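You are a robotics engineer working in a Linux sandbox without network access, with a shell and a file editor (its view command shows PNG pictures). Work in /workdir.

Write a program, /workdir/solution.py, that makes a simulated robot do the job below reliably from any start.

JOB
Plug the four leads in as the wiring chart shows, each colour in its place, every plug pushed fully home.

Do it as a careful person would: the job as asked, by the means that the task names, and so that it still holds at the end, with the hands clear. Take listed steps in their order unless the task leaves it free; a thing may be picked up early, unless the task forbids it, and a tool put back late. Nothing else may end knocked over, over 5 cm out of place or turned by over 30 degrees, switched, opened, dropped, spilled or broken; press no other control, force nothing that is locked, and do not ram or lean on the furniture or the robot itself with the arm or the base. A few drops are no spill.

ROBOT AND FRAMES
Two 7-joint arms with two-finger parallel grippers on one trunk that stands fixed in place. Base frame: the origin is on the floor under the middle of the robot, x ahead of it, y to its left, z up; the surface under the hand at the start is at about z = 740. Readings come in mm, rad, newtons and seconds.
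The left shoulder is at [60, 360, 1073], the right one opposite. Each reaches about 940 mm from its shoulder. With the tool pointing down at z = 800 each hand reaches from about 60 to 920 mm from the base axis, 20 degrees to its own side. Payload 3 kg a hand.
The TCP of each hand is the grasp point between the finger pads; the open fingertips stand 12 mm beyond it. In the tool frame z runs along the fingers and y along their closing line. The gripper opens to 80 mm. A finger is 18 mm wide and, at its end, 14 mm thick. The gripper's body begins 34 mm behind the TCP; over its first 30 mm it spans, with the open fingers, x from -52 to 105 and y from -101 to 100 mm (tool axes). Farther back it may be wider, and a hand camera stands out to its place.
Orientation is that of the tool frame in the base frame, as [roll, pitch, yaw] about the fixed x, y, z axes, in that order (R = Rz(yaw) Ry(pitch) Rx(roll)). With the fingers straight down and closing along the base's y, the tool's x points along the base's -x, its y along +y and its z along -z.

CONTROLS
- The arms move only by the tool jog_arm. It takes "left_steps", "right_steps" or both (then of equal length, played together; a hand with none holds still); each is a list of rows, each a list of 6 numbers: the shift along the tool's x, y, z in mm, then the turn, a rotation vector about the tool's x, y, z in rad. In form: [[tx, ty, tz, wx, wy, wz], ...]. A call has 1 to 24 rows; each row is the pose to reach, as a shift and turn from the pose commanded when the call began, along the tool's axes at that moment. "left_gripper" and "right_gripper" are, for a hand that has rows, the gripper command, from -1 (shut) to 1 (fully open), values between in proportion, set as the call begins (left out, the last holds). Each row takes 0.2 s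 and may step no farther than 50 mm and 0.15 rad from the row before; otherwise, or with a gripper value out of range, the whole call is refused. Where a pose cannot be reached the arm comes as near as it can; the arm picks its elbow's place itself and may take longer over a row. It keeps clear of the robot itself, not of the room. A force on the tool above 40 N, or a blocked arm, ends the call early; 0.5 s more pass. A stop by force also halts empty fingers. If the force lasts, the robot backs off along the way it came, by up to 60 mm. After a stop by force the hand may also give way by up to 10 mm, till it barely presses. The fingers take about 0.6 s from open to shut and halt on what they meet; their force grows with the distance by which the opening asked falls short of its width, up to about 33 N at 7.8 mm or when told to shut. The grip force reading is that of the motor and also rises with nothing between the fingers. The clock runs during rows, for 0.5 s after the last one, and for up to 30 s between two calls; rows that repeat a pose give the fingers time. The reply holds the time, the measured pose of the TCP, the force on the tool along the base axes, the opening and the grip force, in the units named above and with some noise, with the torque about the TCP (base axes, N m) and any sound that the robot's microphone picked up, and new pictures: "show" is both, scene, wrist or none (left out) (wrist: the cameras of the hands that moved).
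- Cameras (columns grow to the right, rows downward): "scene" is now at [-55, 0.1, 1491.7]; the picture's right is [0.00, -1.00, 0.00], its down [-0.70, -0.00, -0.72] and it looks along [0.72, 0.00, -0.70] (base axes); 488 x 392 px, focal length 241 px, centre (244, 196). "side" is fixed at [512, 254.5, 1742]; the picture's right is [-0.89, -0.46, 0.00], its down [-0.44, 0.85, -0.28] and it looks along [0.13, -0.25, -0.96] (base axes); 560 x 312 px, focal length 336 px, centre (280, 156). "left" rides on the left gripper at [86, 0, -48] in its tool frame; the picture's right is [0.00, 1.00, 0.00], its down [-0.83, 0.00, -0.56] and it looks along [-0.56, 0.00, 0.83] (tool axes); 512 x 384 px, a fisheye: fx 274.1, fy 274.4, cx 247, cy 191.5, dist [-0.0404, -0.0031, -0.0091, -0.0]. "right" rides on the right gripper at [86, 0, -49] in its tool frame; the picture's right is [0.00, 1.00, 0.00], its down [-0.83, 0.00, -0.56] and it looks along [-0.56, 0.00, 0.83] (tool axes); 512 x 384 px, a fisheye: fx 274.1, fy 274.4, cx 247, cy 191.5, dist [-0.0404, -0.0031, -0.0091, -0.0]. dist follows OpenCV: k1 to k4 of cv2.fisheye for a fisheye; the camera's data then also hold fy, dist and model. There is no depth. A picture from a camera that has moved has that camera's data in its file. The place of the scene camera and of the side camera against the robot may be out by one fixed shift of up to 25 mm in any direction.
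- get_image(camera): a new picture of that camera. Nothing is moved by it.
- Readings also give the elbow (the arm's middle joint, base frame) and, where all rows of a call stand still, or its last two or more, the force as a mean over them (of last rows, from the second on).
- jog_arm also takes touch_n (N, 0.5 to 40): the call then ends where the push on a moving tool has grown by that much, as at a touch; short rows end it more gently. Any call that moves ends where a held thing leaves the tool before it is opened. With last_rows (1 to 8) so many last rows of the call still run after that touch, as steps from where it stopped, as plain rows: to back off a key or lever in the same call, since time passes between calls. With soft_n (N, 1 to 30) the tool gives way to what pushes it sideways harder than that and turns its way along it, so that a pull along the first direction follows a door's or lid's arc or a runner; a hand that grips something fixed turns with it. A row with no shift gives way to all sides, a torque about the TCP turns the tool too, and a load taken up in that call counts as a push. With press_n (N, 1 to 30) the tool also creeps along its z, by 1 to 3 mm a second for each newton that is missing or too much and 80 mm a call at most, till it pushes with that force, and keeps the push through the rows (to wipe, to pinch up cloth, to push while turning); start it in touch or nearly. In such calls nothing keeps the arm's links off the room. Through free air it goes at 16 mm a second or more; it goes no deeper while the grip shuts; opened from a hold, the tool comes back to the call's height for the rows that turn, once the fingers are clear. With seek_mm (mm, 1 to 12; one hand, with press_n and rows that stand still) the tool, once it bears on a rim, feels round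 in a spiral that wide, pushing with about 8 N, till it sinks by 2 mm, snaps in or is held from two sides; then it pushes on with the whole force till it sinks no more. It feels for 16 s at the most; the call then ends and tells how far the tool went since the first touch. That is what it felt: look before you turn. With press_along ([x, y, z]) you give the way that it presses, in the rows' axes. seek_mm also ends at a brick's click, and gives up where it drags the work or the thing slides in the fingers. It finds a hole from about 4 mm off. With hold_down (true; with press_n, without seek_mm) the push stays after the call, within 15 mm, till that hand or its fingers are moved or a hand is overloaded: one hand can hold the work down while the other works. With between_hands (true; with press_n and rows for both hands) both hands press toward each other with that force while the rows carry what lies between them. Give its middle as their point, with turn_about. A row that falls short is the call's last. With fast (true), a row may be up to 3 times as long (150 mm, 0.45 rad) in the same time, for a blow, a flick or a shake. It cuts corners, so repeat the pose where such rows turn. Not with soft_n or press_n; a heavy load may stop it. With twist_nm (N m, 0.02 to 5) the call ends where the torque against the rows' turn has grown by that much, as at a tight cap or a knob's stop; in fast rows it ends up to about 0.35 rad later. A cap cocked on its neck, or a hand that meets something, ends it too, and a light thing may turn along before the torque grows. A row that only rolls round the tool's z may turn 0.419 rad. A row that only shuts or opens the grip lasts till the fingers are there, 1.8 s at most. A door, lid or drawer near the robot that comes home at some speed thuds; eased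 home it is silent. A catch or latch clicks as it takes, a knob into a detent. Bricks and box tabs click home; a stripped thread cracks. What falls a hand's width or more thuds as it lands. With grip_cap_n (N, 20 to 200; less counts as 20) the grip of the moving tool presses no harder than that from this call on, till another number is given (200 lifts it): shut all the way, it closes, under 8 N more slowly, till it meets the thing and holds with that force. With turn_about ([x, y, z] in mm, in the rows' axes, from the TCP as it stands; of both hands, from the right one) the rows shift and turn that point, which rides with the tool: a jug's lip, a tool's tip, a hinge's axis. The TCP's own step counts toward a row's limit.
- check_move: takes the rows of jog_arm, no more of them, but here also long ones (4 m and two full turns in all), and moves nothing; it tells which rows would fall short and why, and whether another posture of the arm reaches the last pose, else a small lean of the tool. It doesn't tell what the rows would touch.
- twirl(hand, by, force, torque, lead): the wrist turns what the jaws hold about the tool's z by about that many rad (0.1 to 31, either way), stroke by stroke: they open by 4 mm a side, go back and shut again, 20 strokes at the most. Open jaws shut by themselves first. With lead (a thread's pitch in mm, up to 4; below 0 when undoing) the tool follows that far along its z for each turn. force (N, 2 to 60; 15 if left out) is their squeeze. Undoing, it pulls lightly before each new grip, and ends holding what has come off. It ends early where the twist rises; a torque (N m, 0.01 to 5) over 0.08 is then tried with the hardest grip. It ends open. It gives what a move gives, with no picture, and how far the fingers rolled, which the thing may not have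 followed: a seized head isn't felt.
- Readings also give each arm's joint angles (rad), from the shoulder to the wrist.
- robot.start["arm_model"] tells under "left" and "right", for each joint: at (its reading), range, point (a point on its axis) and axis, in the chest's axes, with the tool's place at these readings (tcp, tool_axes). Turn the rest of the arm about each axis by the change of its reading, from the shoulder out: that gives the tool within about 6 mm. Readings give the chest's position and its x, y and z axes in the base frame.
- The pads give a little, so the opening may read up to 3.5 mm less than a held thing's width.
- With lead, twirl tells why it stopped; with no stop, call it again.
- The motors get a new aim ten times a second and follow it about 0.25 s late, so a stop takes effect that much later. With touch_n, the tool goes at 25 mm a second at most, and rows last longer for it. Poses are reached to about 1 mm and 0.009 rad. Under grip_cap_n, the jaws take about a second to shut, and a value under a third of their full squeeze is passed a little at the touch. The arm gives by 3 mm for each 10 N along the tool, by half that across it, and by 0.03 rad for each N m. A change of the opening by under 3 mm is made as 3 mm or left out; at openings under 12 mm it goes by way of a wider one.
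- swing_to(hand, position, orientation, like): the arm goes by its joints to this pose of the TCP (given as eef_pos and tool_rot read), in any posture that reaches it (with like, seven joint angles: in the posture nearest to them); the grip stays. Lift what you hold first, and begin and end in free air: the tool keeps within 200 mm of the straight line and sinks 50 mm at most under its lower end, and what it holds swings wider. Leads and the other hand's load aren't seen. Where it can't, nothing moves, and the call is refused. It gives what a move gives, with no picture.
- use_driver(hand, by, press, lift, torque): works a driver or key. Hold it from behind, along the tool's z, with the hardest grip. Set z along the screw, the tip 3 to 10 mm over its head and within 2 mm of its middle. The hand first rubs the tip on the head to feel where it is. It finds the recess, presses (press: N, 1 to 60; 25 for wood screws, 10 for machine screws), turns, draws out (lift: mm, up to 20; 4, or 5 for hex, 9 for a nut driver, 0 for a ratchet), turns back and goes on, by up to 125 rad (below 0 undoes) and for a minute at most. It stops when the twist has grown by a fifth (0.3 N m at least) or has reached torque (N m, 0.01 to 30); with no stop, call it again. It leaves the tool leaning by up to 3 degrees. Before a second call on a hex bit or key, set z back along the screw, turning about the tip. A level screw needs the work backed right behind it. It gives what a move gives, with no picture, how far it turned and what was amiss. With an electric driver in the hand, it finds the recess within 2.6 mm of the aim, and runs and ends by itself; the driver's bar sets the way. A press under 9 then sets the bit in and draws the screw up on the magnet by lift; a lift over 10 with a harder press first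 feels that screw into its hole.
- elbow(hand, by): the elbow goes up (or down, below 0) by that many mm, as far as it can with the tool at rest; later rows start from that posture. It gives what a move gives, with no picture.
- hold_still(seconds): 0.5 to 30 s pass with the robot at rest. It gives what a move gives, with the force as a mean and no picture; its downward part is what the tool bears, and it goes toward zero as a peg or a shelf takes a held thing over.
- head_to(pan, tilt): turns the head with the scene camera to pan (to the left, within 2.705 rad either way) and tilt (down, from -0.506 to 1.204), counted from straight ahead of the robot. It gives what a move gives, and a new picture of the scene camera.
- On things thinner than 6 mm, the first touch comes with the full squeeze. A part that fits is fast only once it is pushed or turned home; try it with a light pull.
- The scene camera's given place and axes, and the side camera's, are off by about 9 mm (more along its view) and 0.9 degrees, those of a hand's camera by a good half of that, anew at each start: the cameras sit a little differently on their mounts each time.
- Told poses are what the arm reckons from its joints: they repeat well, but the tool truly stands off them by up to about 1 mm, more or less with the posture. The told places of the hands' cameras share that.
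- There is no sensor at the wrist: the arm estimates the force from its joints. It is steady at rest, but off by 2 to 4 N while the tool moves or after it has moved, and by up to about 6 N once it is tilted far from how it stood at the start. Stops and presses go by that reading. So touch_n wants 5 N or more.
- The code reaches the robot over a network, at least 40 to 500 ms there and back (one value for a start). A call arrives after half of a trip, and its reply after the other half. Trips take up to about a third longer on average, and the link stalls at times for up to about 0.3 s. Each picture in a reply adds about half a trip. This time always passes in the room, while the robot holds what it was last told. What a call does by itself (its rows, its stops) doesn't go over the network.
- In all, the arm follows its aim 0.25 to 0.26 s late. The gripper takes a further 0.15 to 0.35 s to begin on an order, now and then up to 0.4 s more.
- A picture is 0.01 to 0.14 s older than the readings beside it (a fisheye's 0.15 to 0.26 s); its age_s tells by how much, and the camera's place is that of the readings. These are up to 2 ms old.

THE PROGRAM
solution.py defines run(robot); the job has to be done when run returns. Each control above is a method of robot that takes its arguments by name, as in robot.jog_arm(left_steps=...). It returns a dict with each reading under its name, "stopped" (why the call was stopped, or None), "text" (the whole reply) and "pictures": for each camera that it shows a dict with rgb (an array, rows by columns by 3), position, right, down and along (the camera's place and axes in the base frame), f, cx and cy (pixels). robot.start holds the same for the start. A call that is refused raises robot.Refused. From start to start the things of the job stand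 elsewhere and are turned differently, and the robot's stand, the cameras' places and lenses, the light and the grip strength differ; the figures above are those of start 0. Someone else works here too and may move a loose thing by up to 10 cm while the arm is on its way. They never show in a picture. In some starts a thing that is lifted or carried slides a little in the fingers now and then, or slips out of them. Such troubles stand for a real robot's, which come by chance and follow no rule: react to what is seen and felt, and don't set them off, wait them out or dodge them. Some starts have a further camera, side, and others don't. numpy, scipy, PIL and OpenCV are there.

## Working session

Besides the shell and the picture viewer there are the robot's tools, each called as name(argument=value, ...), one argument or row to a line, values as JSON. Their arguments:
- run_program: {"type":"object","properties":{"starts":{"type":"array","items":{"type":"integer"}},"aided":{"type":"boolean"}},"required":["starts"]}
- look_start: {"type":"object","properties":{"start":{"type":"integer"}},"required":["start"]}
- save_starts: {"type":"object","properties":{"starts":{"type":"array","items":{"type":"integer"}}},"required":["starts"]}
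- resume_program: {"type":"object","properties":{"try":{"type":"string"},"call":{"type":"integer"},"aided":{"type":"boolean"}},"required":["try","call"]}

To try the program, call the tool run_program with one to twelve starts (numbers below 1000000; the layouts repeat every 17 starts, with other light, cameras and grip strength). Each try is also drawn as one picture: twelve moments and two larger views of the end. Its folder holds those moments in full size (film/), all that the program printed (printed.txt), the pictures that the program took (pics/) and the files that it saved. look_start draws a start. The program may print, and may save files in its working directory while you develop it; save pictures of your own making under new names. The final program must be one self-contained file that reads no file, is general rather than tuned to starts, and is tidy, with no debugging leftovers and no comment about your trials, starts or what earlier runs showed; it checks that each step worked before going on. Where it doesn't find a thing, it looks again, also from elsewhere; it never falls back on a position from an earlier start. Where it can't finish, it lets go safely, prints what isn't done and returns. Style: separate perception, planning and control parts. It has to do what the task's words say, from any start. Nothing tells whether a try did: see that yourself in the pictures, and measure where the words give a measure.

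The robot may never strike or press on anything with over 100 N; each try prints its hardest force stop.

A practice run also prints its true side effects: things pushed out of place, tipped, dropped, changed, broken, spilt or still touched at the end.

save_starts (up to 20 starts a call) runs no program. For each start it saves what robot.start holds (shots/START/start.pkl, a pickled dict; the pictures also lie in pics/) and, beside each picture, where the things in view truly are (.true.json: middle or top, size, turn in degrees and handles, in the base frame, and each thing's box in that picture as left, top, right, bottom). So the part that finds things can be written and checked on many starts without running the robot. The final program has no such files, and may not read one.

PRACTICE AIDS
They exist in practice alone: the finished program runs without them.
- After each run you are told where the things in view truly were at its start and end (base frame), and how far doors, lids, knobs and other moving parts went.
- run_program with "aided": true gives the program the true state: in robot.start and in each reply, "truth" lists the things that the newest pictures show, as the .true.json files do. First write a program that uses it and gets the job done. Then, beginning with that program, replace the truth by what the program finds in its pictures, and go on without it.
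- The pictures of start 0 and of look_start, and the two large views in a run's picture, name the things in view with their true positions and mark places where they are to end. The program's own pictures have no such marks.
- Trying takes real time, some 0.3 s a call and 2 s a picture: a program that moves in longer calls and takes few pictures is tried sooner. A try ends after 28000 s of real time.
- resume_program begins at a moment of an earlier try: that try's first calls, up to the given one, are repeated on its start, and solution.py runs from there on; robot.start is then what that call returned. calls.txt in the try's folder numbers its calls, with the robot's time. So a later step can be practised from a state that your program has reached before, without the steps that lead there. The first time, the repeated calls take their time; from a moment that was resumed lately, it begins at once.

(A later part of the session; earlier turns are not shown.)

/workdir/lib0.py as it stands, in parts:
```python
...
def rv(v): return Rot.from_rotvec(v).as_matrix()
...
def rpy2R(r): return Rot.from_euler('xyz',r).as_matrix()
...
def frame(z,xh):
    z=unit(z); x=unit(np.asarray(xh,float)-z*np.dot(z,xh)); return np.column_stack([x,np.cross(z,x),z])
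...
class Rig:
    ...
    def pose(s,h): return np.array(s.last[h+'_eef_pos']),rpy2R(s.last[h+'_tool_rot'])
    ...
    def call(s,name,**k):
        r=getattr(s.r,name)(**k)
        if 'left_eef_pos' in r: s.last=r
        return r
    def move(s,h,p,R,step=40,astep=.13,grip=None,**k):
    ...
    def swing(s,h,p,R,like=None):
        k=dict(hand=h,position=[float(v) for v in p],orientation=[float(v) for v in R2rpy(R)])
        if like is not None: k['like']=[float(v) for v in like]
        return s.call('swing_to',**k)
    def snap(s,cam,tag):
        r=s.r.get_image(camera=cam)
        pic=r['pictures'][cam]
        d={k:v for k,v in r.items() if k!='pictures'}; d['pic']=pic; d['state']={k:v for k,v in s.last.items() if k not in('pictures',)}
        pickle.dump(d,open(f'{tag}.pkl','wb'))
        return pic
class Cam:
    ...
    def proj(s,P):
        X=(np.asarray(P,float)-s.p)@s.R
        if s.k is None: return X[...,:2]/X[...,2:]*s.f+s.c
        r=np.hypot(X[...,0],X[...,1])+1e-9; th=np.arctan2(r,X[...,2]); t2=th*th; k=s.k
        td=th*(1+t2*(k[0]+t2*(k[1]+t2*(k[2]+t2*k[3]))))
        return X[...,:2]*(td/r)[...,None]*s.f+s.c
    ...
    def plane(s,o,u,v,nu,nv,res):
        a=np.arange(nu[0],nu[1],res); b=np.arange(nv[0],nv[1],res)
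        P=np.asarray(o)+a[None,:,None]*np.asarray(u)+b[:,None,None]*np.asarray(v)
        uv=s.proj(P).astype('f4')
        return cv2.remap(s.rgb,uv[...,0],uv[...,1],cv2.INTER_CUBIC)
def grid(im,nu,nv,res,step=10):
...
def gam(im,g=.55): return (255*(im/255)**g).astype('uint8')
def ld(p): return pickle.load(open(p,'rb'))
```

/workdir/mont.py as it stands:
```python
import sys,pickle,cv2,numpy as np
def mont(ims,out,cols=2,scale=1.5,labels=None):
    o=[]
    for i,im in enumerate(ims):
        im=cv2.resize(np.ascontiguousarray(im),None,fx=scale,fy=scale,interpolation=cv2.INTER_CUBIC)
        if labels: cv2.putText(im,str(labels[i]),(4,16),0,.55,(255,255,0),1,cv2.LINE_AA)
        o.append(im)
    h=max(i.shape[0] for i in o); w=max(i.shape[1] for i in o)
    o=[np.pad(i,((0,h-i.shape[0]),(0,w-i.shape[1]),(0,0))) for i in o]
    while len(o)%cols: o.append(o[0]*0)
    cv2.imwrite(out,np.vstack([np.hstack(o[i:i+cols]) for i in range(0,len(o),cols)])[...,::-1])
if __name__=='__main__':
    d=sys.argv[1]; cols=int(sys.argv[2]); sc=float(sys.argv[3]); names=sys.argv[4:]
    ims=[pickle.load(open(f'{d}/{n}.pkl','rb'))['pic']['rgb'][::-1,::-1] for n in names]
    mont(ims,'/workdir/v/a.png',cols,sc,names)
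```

View /workdir/v/a.png

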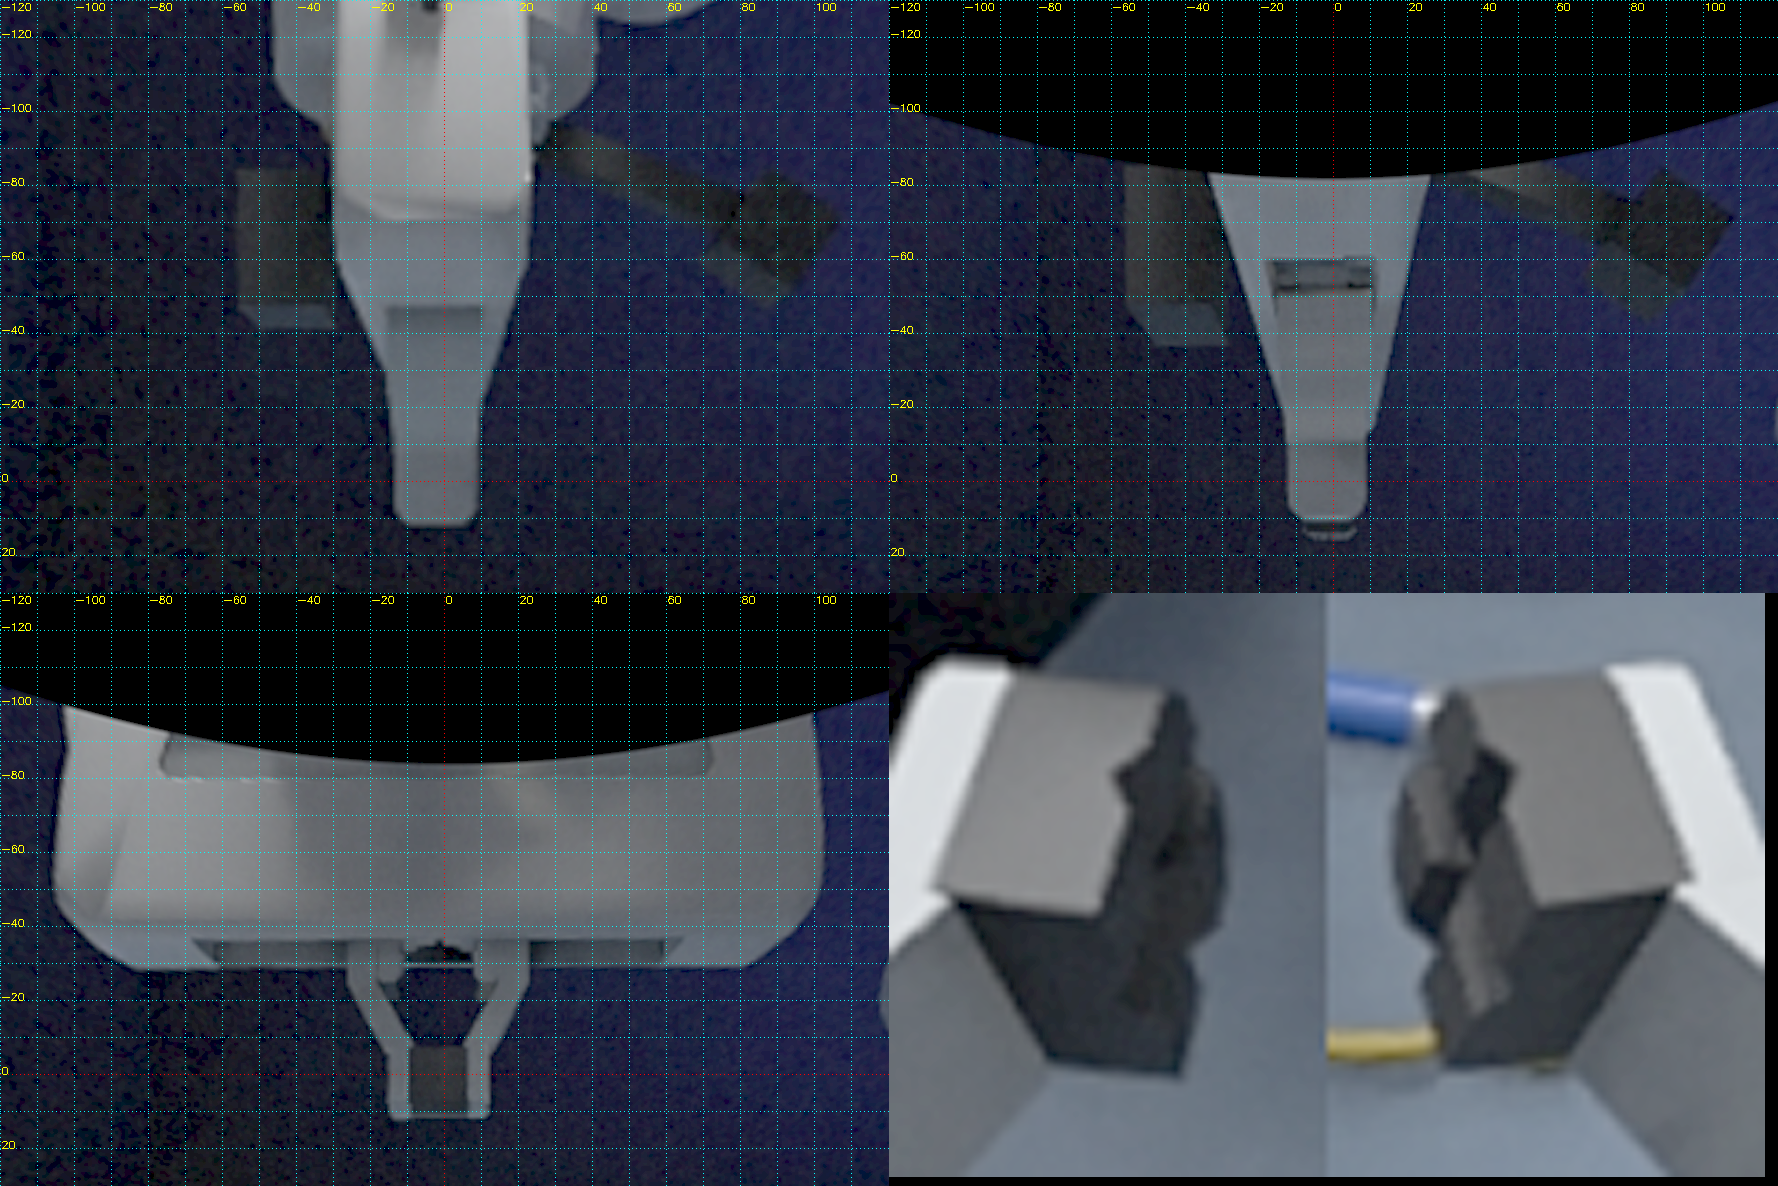

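```bash
cd /workdir; cat > solution.py <<'E'
import sys,os
sys.path.insert(0,'/workdir')
def run(robot):
    from lib0 import Rig,frame,rv,np
    g=Rig(robot)
    D=frame([0,0,-1],[-1,0,0])
    n=0
    def view(h,target,dist,tilt,yaw):
        nonlocal n
        # camera looks at the target, tilt from the vertical
        R=rv([0,0,np.radians(yaw)])@rv([0,np.radians(34-tilt),0])@D
        al=R@np.array([-.56,0,.83])
        p=np.array(target)-al*dist-R@np.array([86,0,-48])
        r=g.move(h,p,R)
        print(n,h,np.round(p),r[h+'_eef_pos'],r['stopped'])
        g.snap(h,f'c{n}'); n+=1
    g.move('right',[500,-350,1030],D)
    for y in (300,150,0):
        for tilt,yaw in ((20,0),(35,45),(35,-45)):
            view('left',[800,y,780],230,tilt,yaw)
    view('left',[655,90,747],200,20,0)
    view('left',[655,90,747],170,10,80)
    view('left',[655,90,747],170,10,-80)
    g.move('left',[500,350,1030],D)
    for y in (-50,-200,-380):
        for tilt,yaw in ((20,0),(35,45),(35,-45)):
            view('right',[800,y,780],230,tilt,yaw)
    view('right',[660,-290,747],170,10,80)
    view('right',[660,-290,747],170,10,-80)
E
```

```text
(no output)
```

run_program(
  starts=[0],
  aided=true,
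)

```text
start 0: the program ran to its end; ended at 71 s after 48 calls; force stops 0; side effects: none; picture: runs/004_start0/film.png
truly, at the start (base frame, mm): yellow lead middle [558.0, 45.0, 743.0]; yellow plug middle [658.0, 97.0, 747.0], turned -94.0 degrees; yellow plug middle [649.0, -23.0, 747.0], turned -94.0 degrees; red lead middle [585.0, -362.0, 743.0]; red plug middle [672.0, -290.0, 747.0], turned -82.0 degrees; red plug middle [688.0, -409.0, 747.0], turned -82.0 degrees; blue lead middle [593.0, 311.0, 743.0]; blue plug middle [706.0, 320.0, 747.0], turned -117.0 degrees; blue plug middle [651.0, 214.0, 747.0], turned -117.0 degrees; green lead middle [552.0, -101.0, 743.0]; green plug middle [662.0, -76.0, 747.0], turned -109.0 degrees; green plug middle [623.0, -189.0, 747.0], turned -109.0 degrees; second strobe middle [859.0, -212.0, 799.0], turned -86.0 degrees; first strobe middle [841.0, -26.0, 799.0], turned -101.0 degrees; strobe controller middle [864.0, 167.0, 762.0], turned -98.0 degrees; third strobe middle [861.0, -399.0, 799.0], turned -98.0 degrees
truly, at the end (base frame, mm): yellow lead middle [558.0, 45.0, 743.0]; yellow plug middle [658.0, 97.0, 747.0], turned -94.0 degrees; yellow plug middle [649.0, -23.0, 747.0], turned -94.0 degrees; red lead middle [585.0, -362.0, 743.0]; red plug middle [672.0, -290.0, 747.0], turned -82.0 degrees; red plug middle [688.0, -409.0, 747.0], turned -82.0 degrees; blue lead middle [593.0, 311.0, 743.0]; blue plug middle [706.0, 320.0, 747.0], turned -117.0 degrees; blue plug middle [651.0, 214.0, 747.0], turned -117.0 degrees; green lead middle [552.0, -101.0, 743.0]; green plug middle [662.0, -76.0, 747.0], turned -109.0 degrees; green plug middle [623.0, -189.0, 747.0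], turned -109.0 degrees; third strobe middle [861.0, -399.0, 799.0], turned -98.0 degrees; second strobe middle [859.0, -212.0, 799.0], turned -86.0 degrees; first strobe middle [841.0, -26.0, 799.0], turned -101.0 degrees
0 left [793. 300. 929.] [792.8, 299.9, 930.5] None
1 left [768. 268. 922.] [768.1, 268.7, 921.1] None
2 left [768. 332. 922.] [768.2, 331.9, 922.0] None
3 left [793. 150. 929.] [790.6, 164.7, 928.0] None
4 left [768. 118. 922.] [768.7, 119.0, 922.5] None
5 left [768. 182. 922.] [767.8, 181.2, 922.5] None
6 left [793.   0. 929.] [782.0, 76.8, 926.4] None
7 left [768. -32. 922.] [765.2, -30.1, 920.7] None
8 left [768.  32. 922.] [770.6, 30.2, 923.7] None
9 left [658.  90. 868.] [657.1, 90.1, 867.4] None
10 left [660. 119. 836.] [660.7, 118.1, 835.9] None
11 left [660.  61. 836.] [659.4, 60.9, 836.4] None
12 right [793. -50. 929.] [764.2, -78.1, 937.4] None
13 right [768. -82. 922.] [768.1, -81.4, 923.5] None
14 right [768. -18. 922.] [768.9, -18.4, 921.0] None
15 right [ 793. -200.  929.] [793.1, -200.1, 929.4] None
16 right [ 768. -232.  922.] [768.0, -231.1, 922.7] None
17 right [ 768. -168.  922.] [768.6, -168.4, 922.0] None
18 right [ 793. -380.  929.] [792.8, -380.0, 929.8] None
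19 right [ 768. -412.  922.] [768.2, -411.6, 921.7] None
20 right [ 768. -348.  922.] [768.5, -348.9, 922.6] None
21 right [ 665. -261.  836.] [665.5, -260.6, 835.5] None
22 right [ 665. -319.  836.] [664.2, -319.3, 835.9] None
```

```bash
cd /workdir; python3 mont.py runs/004_start0 4 0.95 c0 c1 c2 c3 c4 c7 c9 c10 c15 c16 c17 c21
```

```text
(no output)
```

View /workdir/v/a.png

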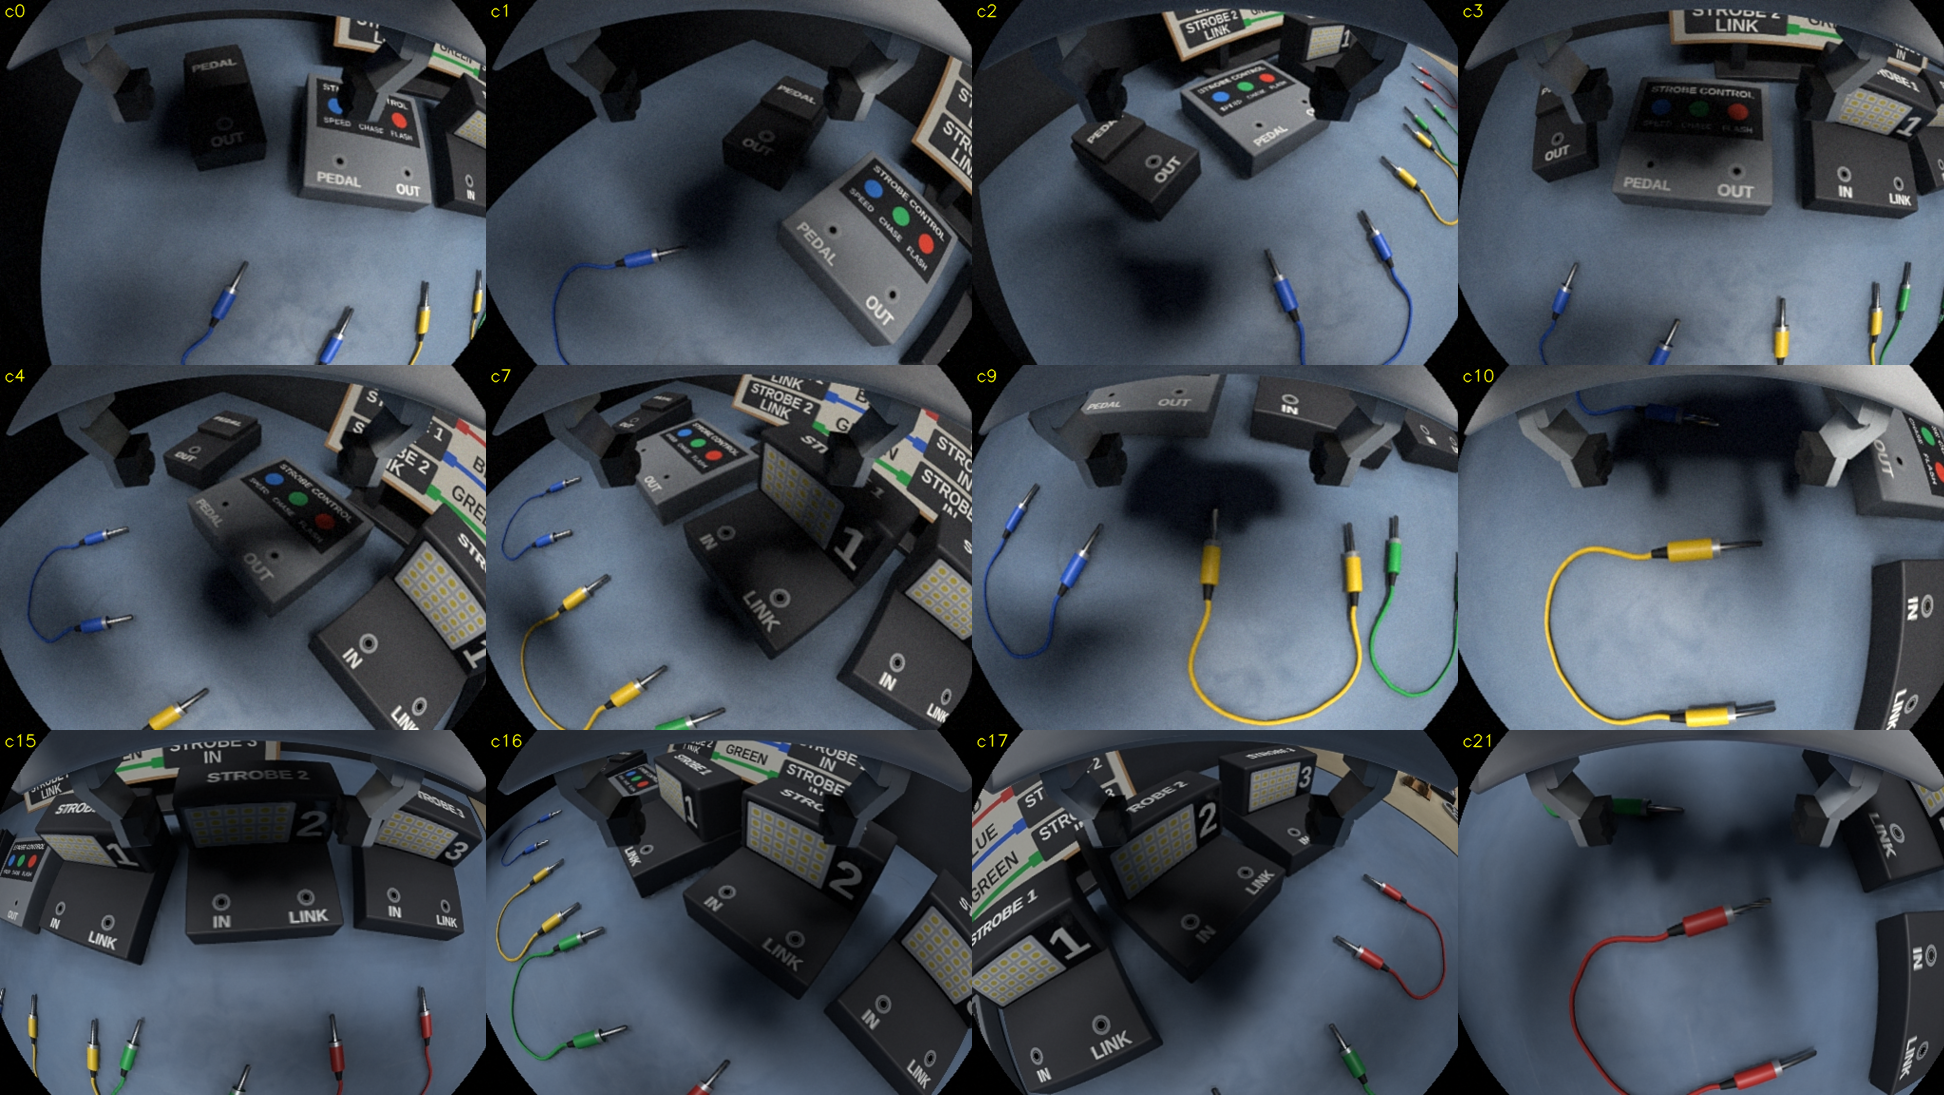

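```bash
cd /workdir; python3 - <<'E'
from lib0 import *
from mont import mont
d='runs/004_start0'
dev={'ped':([911,333],-79),'ctl':([864,167],-98),'s1':([841,-26],-101),'s2':([859,-212],-86)}
ims=[]
for n,k,z in [('c2','ped',784),('c0','ctl',784),('c1','ctl',784),('c3','s1',784),('c15','s2',784),('c16','s2',784)]:
    c=Cam(ld(f'{d}/{n}.pkl')['pic']); (x,y),a=dev[k]; a=np.radians(a)
    u=np.array([np.cos(a),np.sin(a),0]); v=np.array([np.sin(a),-np.cos(a),0])
    nu=(-90,90); nv=(-80,90)
    ims.append(grid(gam(c.plane([x,y,z],u,v,nu,nv,.28),.6),nu,nv,.28))
mont(ims,'v/a.png',3,1)
E
```

```text
(no output)
```

View /workdir/v/a.png

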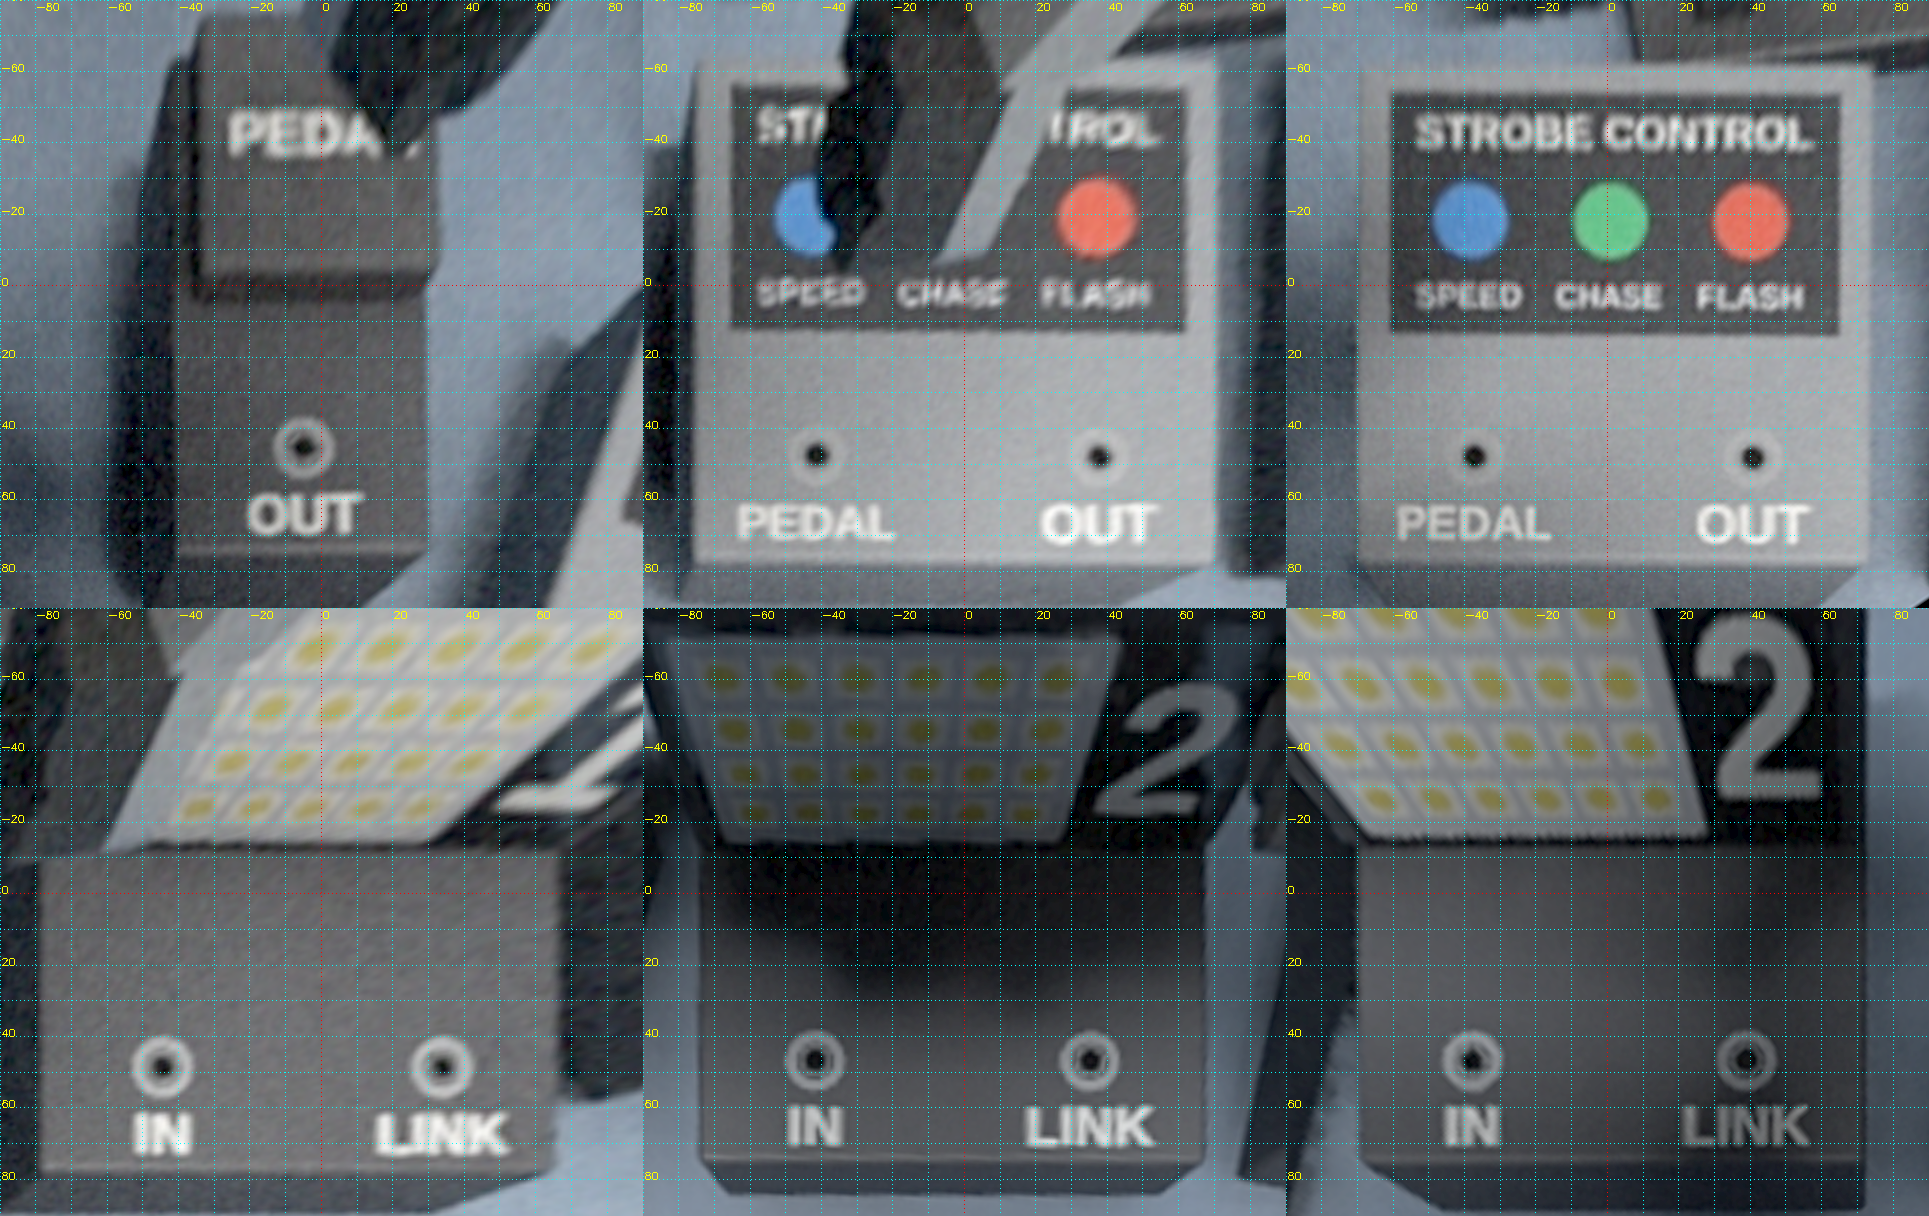

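```bash
cd /workdir; cat > ba0.py <<'E'
from lib0 import *
from scipy.optimize import least_squares
np.set_printoptions(precision=2,suppress=True,linewidth=150)
d='runs/004_start0'
dev={'ped':([911,333],-79),'ctl':([864,167],-98),'s1':([841,-26],-101),'s2':([859,-212],-86),'s3':([861,-399],-98)}
def dpt(k,a,b,z):
    (x,y),t=dev[k]; t=np.radians(t)
    return np.array([x,y,z])+a*np.array([np.cos(t),np.sin(t),0])+b*np.array([np.sin(t),-np.cos(t),0])
socks=[('ped',0)]+[(k,a) for k in('ctl','s1','s2','s3') for a in(-41,41)]
P=np.array([dpt(k,a,42,774) for k,a in socks])
res=.25
g=np.arange(-44,45)*res; r=np.hypot(*np.meshgrid(g,g))
def tmpl(kind):
    t=np.where(r<3.5,0,np.where(r<5.5,.55,np.where(r<8.5,1,.3 if kind!='ctl' else .9))).astype('f4')
    return cv2.GaussianBlur(t,(0,0),2.5)
obs=[]
for n in range(23):
    s=ld(f'{d}/c{n}.pkl'); c=Cam(s['pic']); h='left' if n<12 else 'right'
    p=np.array(s['state'][h+'_eef_pos']); R=rpy2R(s['state'][h+'_tool_rot'])
    for i,(k,a) in enumerate(socks):
        if np.linalg.norm(P[i]-c.p)>330: continue
        im=c.plane(P[i],[0,-1,0],[-1,0,0],(-24,24.1),(-24,24.1),res).mean(2).astype('f4')
        m=cv2.matchTemplate(im,tmpl(k),cv2.TM_CCOEFF_NORMED); _,v,_,(x,y)=cv2.minMaxLoc(m)
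        if v>.75:
            Q=P[i]+np.array([24-(y+44)*res,24-(x+44)*res,0])
            obs.append((h,i,c,R,c.proj(Q),n))
print(len(obs))
def resid(x):
    out=[]
    for h,i,c,R,uv,n in obs:
        m=x[:6] if h=='left' else x[6:12]
        p0,R0=c.p,c.R
        c.p=p0+R@m[:3]; c.R=R@rv(m[3:]/100)@R.T@R0
        out.append(c.proj(x[12:].reshape(-1,3)[i])-uv); c.p,c.R=p0,R0
    return np.r_[np.ravel(out),x[:12]*.05]
s=least_squares(resid,np.r_[np.zeros(12),P.ravel()],loss='soft_l1',f_scale=.5)
print(s.x[:12]); e=s.fun[:-12].reshape(-1,2); print(np.sqrt((e**2).mean()), np.abs(e).max())
for (k,a),Q in zip(socks,s.x[12:].reshape(-1,3)):
    o=dpt(k,0,0,0); print(k,Q,(Q-o)@(dpt(k,1,0,0)-o),(Q-o)@(dpt(k,0,1,0)-o))
pickle.dump(s.x,open('ba0.pkl','wb'))
E
python3 ba0.py
```

```text
85
[ -5.25  -0.38  -7.69   0.7    0.5    0.78   2.78  -0.93 -10.64   0.42  -0.67   0.12]
0.7842647566338516 6.936991795300685
ped [869.58 322.59 787.79] 2.3119182741523137 42.640218119348816
ctl [829.   211.22 787.23] -38.92131519684328 40.81136243687647
ctl [817.15 132.33 787.07] 40.8503275623488 41.57295712409729
s1 [808.14  20.77 787.11] -39.63843347436584 41.184303336421976
s1 [792.12 -57.37 787.36] 40.120463132453544 41.99291846839606
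s2 [ 813.72 -175.38  787.43] -39.68957200587096 42.61734311996102
s2 [ 819.04 -254.74  788.14] 39.84841527186537 42.84713297769827
s3 [ 824.22 -353.53  788.05] -39.90500887923119 42.7501352932757
s3 [ 812.94 -432.59  787.97] 39.94722384348441 42.92079758959412
```

```bash
cd /workdir; sed -i 's/return np.r_\[np.ravel(out),x\[:12\]\*.05\]/return np.r_[np.ravel(out),(x[14::3]-784)*3,x[:12]*.05]/; s/s.fun\[:-12\]/s.fun[:-21]/; s/42,774/42,780/' ba0.py; cat >> ba0.py <<'E'
for o,ee in zip(obs,e):
    if np.abs(ee).max()>.8: print(o[0],o[1],o[5],ee)
print(np.median(np.abs(e)))
from mont import mont
def corr(n):
    S=ld(f'{d}/c{n}.pkl'); c=Cam(S['pic']); h='left' if n<12 else 'right'; R=rpy2R(S['state'][h+'_tool_rot']); m=s.x[:6] if h=='left' else s.x[6:12]
    c.p=c.p+R@m[:3]; c.R=R@rv(m[3:]/100)@R.T@c.R; return c
ims=[]
for n,(x,y),a in [(10,(658,97),-94),(11,(658,97),-94),(21,(672,-290),-82),(22,(672,-290),-82)]:
    a=np.radians(a+90); u=np.array([np.cos(a),np.sin(a),0]); v=np.array([np.sin(a),-np.cos(a),0])
    ims.append(grid(gam(corr(n).plane([x,y,747],u,v,(-55,50),(-15,15),.11),.7),(-55,50),(-15,15),.11,5))
mont(ims,'v/a.png',2,1)
c=corr(9); im=c.plane([560,40,742],[0,-1,0],[-1,0,0],(-110,110),(-150,110),.4); cv2.imwrite('v/b.png',grid(im,(-110,110),(-150,110),.4,20)[...,::-1])
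E
python3 ba0.py
```

```text
85
[-5.53 -0.11 -4.7   0.76  0.53  0.8   1.47 -1.31 -7.69  0.29 -0.26  0.05]
0.7387910755310051 4.434170109928658
ped [870.15 322.88 784.04] 2.1366388211576712 42.029261996857336
ctl [829.17 211.35 784.03] -39.072323042119294 40.659263701776574
ctl [817.32 132.46 783.99] 40.69871425261616 41.42026639469039
s1 [808.12  20.74 784.02] -39.60934988102942 41.19182733862889
s1 [792.16 -57.43 784.04] 40.17167920740251 41.942772318727556
s2 [ 813.89 -175.14  784.06] -39.91936727301618 42.433395059842546
s2 [ 819.47 -254.7   784.12] 39.83996362681893 42.41665001519715
s3 [ 824.48 -353.59  784.03] -39.884795365723484 42.48047456377577
s3 [ 813.22 -432.67  784.03] 39.9889034899075 42.63000016819442
left 1 0 [ 0.91 -0.24]
left 2 0 [ 1.56 -0.07]
left 0 3 [-0.37  1.01]
left 2 3 [-0.99  0.89]
left 4 4 [ 0.93 -0.16]
left 1 6 [0.29 1.19]
left 2 6 [-0.05  1.37]
left 4 7 [ 0.02 -0.83]
left 1 8 [-1.04 -0.27]
left 2 8 [-1.07 -0.37]
left 3 8 [-0.92 -0.86]
left 4 8 [-0.95 -1.07]
left 1 9 [0.81 0.08]
left 3 9 [0.96 0.  ]
left 2 10 [0.11 1.42]
left 3 10 [0.03 2.68]
left 4 10 [-0.71  2.82]
left 1 11 [0.12 0.85]
left 2 11 [0.02 1.22]
right 3 12 [-0.04  1.41]
right 4 12 [-0.23  1.18]
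right 5 12 [0.04 0.89]
right 1 14 [-0.29 -0.81]
right 5 16 [ 0.36 -0.8 ]
right 6 16 [ 0.5  -1.07]
right 7 16 [ 1.08 -0.62]
right 8 16 [ 1.32 -0.45]
right 4 17 [ 0.72 -1.03]
right 5 17 [ 0.86 -0.9 ]
right 6 17 [ 0.94 -0.45]
right 8 19 [ 0.07 -1.35]
right 4 20 [0.63 4.43]
right 6 21 [-0.83 -0.21]
right 8 21 [-0.35  0.86]
0.3692497693960064
```

View /workdir/v/a.png

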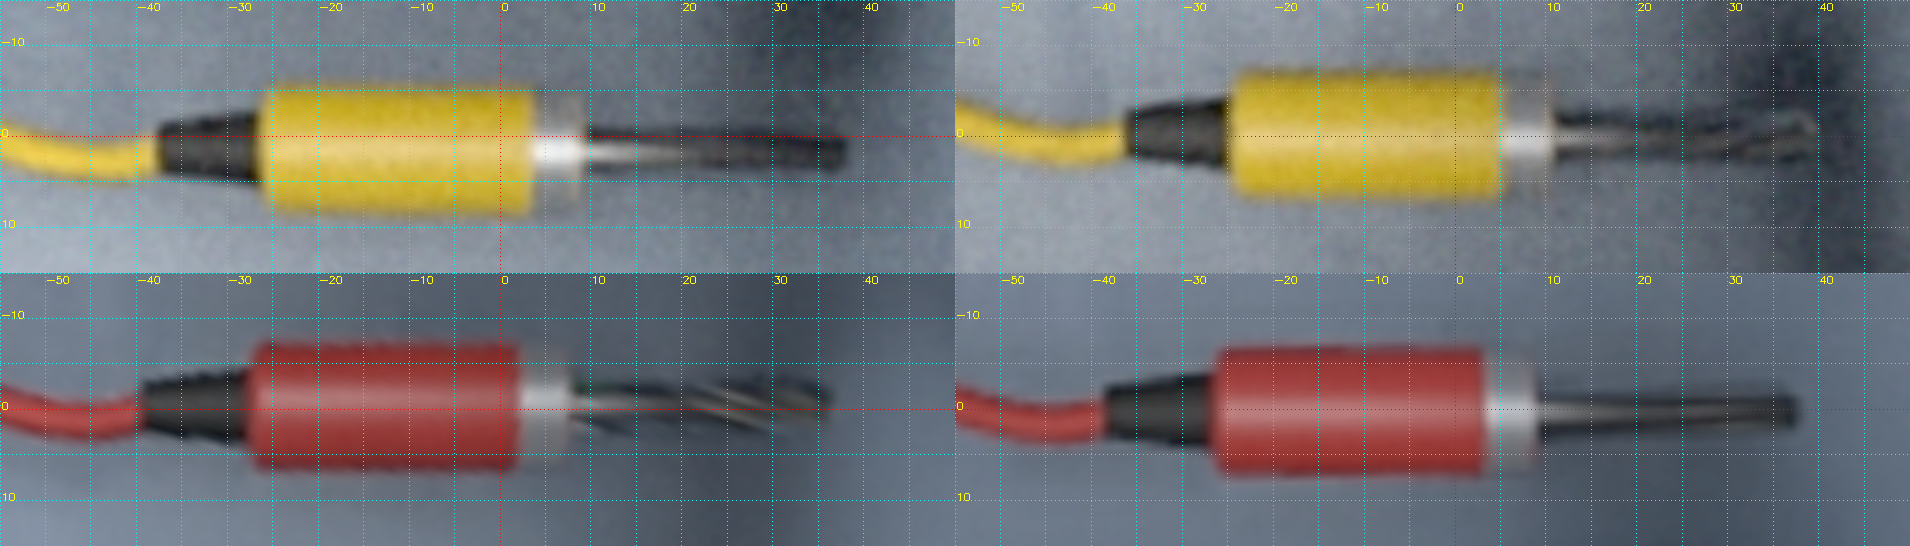

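View /workdir/v/b.png

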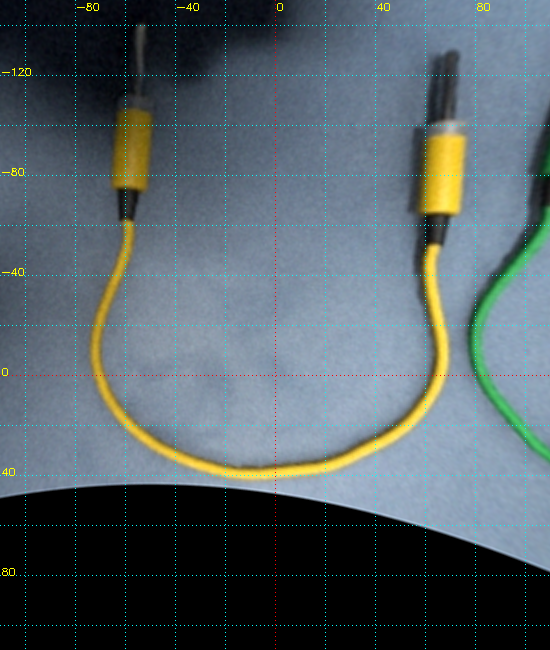

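```bash
cd /workdir; cat >> lib0.py <<'E'
def Rz(a): return rv([0,0,a])
UP=np.array([0,0,1.])
def pickR(yaw,t=np.pi/4):
    d=np.array([np.cos(yaw),np.sin(yaw),0]); return frame(d*np.sin(t)-UP*np.cos(t),UP)
def insR(yaw,t=np.pi/4):
    d=np.array([np.cos(yaw),np.sin(yaw),0]); return frame(d*np.cos(t)-UP*np.sin(t),-UP)
def brief(r,h): return f"t={r['time']} p={r[h+'_eef_pos']} F={r[h+'_contact_force']} T={r[h+'_ft_torque']} w={r[h+'_width']} g={r[h+'_gripper_force']} q={r[h+'_joint angles']} stop={r['stopped']}"
E
cat > solution.py <<'E'
import sys,os
sys.path.insert(0,'/workdir')
from lib0 import *
def run(robot):
    g=Rig(robot); h='left'; n=[0]
    def show(r,tag):
        print(tag,brief(r,h)); 
        ex=[l for l in r['text'].split('\n') if not l.startswith(('left_','right_','chest','head','time','left joints','right joints'))]
        if ex: print('   ',ex)
    def snap(*cams):
        for c in cams: g.snap(c,f'd{n[0]}'); n[0]+=1
    D=frame([0,0,-1],[-1,0,0])
    g.move('right',[560,-300,900],D)
    yaw=np.radians(-4); d=np.array([np.cos(yaw),np.sin(yaw),0]); c=np.array([658,97,747.])-11*d
    R=pickR(yaw)
    p=c-4*d+UP*8.5
    show(g.swing(h,p+UP*100,R),'swing')
    snap('left')
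    show(g.move(h,p+UP*12,R,grip=-0.1),'down')
    snap('left')
    show(g.move(h,p-UP*6,R,step=2,touch_n=6),'touch')
    q,_=g.pose(h)
    show(g.move(h,q+UP*.7,R),'up')
    show(g.move(h,q+UP*.7,R,grip=-1),'shut')
    show(g.call('hold_still',seconds=.5),'hold')
    q,Rg=g.pose(h); tip=Rg.T@(c+49*d-q); ax=Rg.T@d; print('tip',tip,ax)
    snap('left')
    show(g.move(h,q+UP*130,R),'lift')
    snap('left','scene','side')
    s=np.array([870.2,322.7,784])
    Ri=insR(0)
    p0,R0=g.pose(h); p1=np.array([760,280,900])
    for k in range(1,5):
        show(g.move(h,p0+(p1-p0)*k/4,R0@rv([0,0,-np.pi*k/4*.99]),astep=.14),'roll')
    snap('left','scene','side')
    show(g.move(h,s+UP*30-Ri@tip,Ri),'hover')
    snap('left','scene','side')
    show(g.move(h,s+UP*6-Ri@tip,Ri),'hover')
    snap('left')
    for z in (0,-3,-6,-10,-15,-20,-24,-27,-30,-33):
        show(g.move(h,s+UP*z-Ri@tip,Ri,step=3,touch_n=25),f'ins{z}')
        print('    tip z',(g.pose(h)[0]+g.pose(h)[1]@tip-s))
    snap('left')
    p,R=g.pose(h)
    show(g.move(h,p,R,grip=-.2),'open')
    snap('left')
    show(g.move(h,p-R[:,2]*100,R),'back')
    snap('left')
    show(g.move(h,[600,400,1000],D),'away')
    snap('left','scene','side')
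E
```

```text
(no output)
```

run_program(
  starts=[0],
  aided=true,
)

```text
start 0: the program ran to its end; ended at 41 s after 46 calls; force stops 0; side effects: none; picture: runs/005_start0/film.png
truly, at the start (base frame, mm): yellow lead middle [558.0, 45.0, 743.0]; yellow plug middle [658.0, 97.0, 747.0], turned -94.0 degrees; yellow plug middle [649.0, -23.0, 747.0], turned -94.0 degrees; red lead middle [585.0, -362.0, 743.0]; red plug middle [672.0, -290.0, 747.0], turned -82.0 degrees; red plug middle [688.0, -409.0, 747.0], turned -82.0 degrees; blue lead middle [593.0, 311.0, 743.0]; blue plug middle [706.0, 320.0, 747.0], turned -117.0 degrees; blue plug middle [651.0, 214.0, 747.0], turned -117.0 degrees; green lead middle [552.0, -101.0, 743.0]; green plug middle [662.0, -76.0, 747.0], turned -109.0 degrees; green plug middle [623.0, -189.0, 747.0], turned -109.0 degrees; second strobe middle [859.0, -212.0, 799.0], turned -86.0 degrees; first strobe middle [841.0, -26.0, 799.0], turned -101.0 degrees; strobe controller middle [864.0, 167.0, 762.0], turned -98.0 degrees; third strobe middle [861.0, -399.0, 799.0], turned -98.0 degrees
truly, at the end (base frame, mm): yellow lead middle [812.0, 249.0, 785.0]; yellow plug middle [869.0, 324.0, 792.0], turned 83.0 degrees; yellow plug middle [774.0, 107.0, 747.0], turned -177.0 degrees; red lead middle [585.0, -362.0, 743.0]; red plug middle [672.0, -290.0, 747.0], turned -82.0 degrees; red plug middle [688.0, -409.0, 747.0], turned -82.0 degrees; blue lead middle [593.0, 311.0, 743.0]; blue plug middle [706.0, 320.0, 747.0], turned -117.0 degrees; blue plug middle [651.0, 214.0, 747.0], turned -117.0 degrees; green lead middle [552.0, -101.0, 743.0]; green plug middle [662.0, -76.0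, 747.0], turned -109.0 degrees; green plug middle [623.0, -189.0, 747.0], turned -109.0 degrees; second strobe middle [859.0, -212.0, 799.0], turned -86.0 degrees; third strobe middle [861.0, -399.0, 799.0], turned -98.0 degrees; foot switch middle [911.0, 333.0, 768.0], turned -79.0 degrees; first strobe middle [841.0, -26.0, 799.0], turned -101.0 degrees
 1.5, 0.4] T=[-0.15, -0.28, -0.2] w=13.2 g=32.6 q=[-0.464, 1.082, 0.579, 1.377, -1.758, 0.244, 1.281] stop=None
    tip z [0.73391293 0.42229004 1.51728724]
ins-3 t=25.9 p=[860.8, 322.8, 838.6] F=[1.5, 1.7, 8.9] T=[-0.09, -0.17, -0.19] w=13.2 g=32.7 q=[-0.461, 1.08, 0.578, 1.377, -1.761, 0.25, 1.293] stop=None
    tip z [0.77753855 0.5488509  1.40738751]
ins-6 t=27.0 p=[859.7, 323.3, 827.7] F=[0.1, 1.0, 4.9] T=[-0.04, 0.02, -0.01] w=13.2 g=33.0 q=[-0.461, 1.1, 0.574, 1.368, -1.744, 0.25, 1.276] stop=None
    tip z [-1.12009012  0.63582862 -9.64092039]
ins-10 t=27.8 p=[859.3, 323.3, 827.5] F=[-1.0, 1.3, 4.3] T=[-0.09, 0.07, -0.09] w=13.2 g=32.8 q=[-0.459, 1.1, 0.571, 1.367, -1.768, 0.239, 1.295] stop=None
    tip z [-1.04051878  0.72989813 -9.75421615]
ins-15 t=28.8 p=[860.2, 323.3, 821.9] F=[-3.2, 4.4, 2.4] T=[-0.24, 0.03, -0.1] w=13.2 g=33.2 q=[-0.452, 1.114, 0.567, 1.353, -1.768, 0.241, 1.293] stop=None
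    tip z [ -0.24731149   0.79083577 -15.3736936 ]
ins-20 t=29.7 p=[860.9, 323.2, 820.2] F=[-3.2, 5.6, 8.6] T=[-0.16, -0.08, -0.08] w=13.2 g=32.9 q=[-0.449, 1.121, 0.56, 1.342, -1.801, 0.227, 1.323] stop=None
    tip z [  1.0915666    0.44907137 -16.95308581]
ins-24 t=30.9 p=[860.8, 323.1, 819.0] F=[-3.1, 6.1, 15.8] T=[-0.21, -0.17, -0.09] w=13.2 g=33.1 q=[-0.443, 1.122, 0.555, 1.337, -1.815, 0.23, 1.342] stop=None
    tip z [  1.09769228   0.58258685 -18.13193861]
ins-27 t=32.1 p=[861.2, 323.3, 808.9] F=[1.7, 4.9, 13.6] T=[-0.06, -0.17, 0.02] w=13.2 g=33.2 q=[-0.438, 1.143, 0.552, 1.323, -1.794, 0.232, 1.318] stop=None
    ['heard: snap']
    tip z [  0.8590828    0.94984242 -28.35329922]
ins-30 t=32.8 p=[861.2, 323.3, 808.9] F=[3.4, 6.1, 16.4] T=[0.02, -0.24, 0.01] w=13.2 g=32.9 q=[-0.438, 1.143, 0.552, 1.323, -1.792, 0.23, 1.314] stop=None
    tip z [  0.85939366   0.86050184 -28.35375364]
ins-33 t=33.9 p=[860.8, 323.4, 808.8] F=[4.9, 7.7, 24.3] T=[0.05, -0.2, 0.05] w=13.2 g=32.9 q=[-0.435, 1.143, 0.546, 1.318, -1.82, 0.223, 1.346] stop=None
    tip z [  0.88521873   0.8278188  -28.37363745]
open t=36.2 p=[860.7, 323.5, 808.7] F=[1.4, -0.3, -1.8] T=[-0.13, 0.05, -0.05] w=32.2 g=0.1 q=[-0.435, 1.14, 0.543, 1.321, -1.827, 0.22, 1.356] stop=None
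back t=37.6 p=[787.7, 319.5, 865.1] F=[-0.8, -0.8, -1.7] T=[0.0, -0.12, -0.06] w=32.2 g=0.2 q=[-0.532, 0.834, 0.565, 1.689, -1.951, 0.206, 1.583] stop=None
away t=40.4 p=[600.9, 399.6, 1000.5] F=[-0.3, -0.3, -1.2] T=[-0.11, -0.04, -0.04] w=32.2 g=0.0 q=[-1.417, 0.349, 1.403, 2.162, -0.422, 0.965, 0.223] stop=None
```

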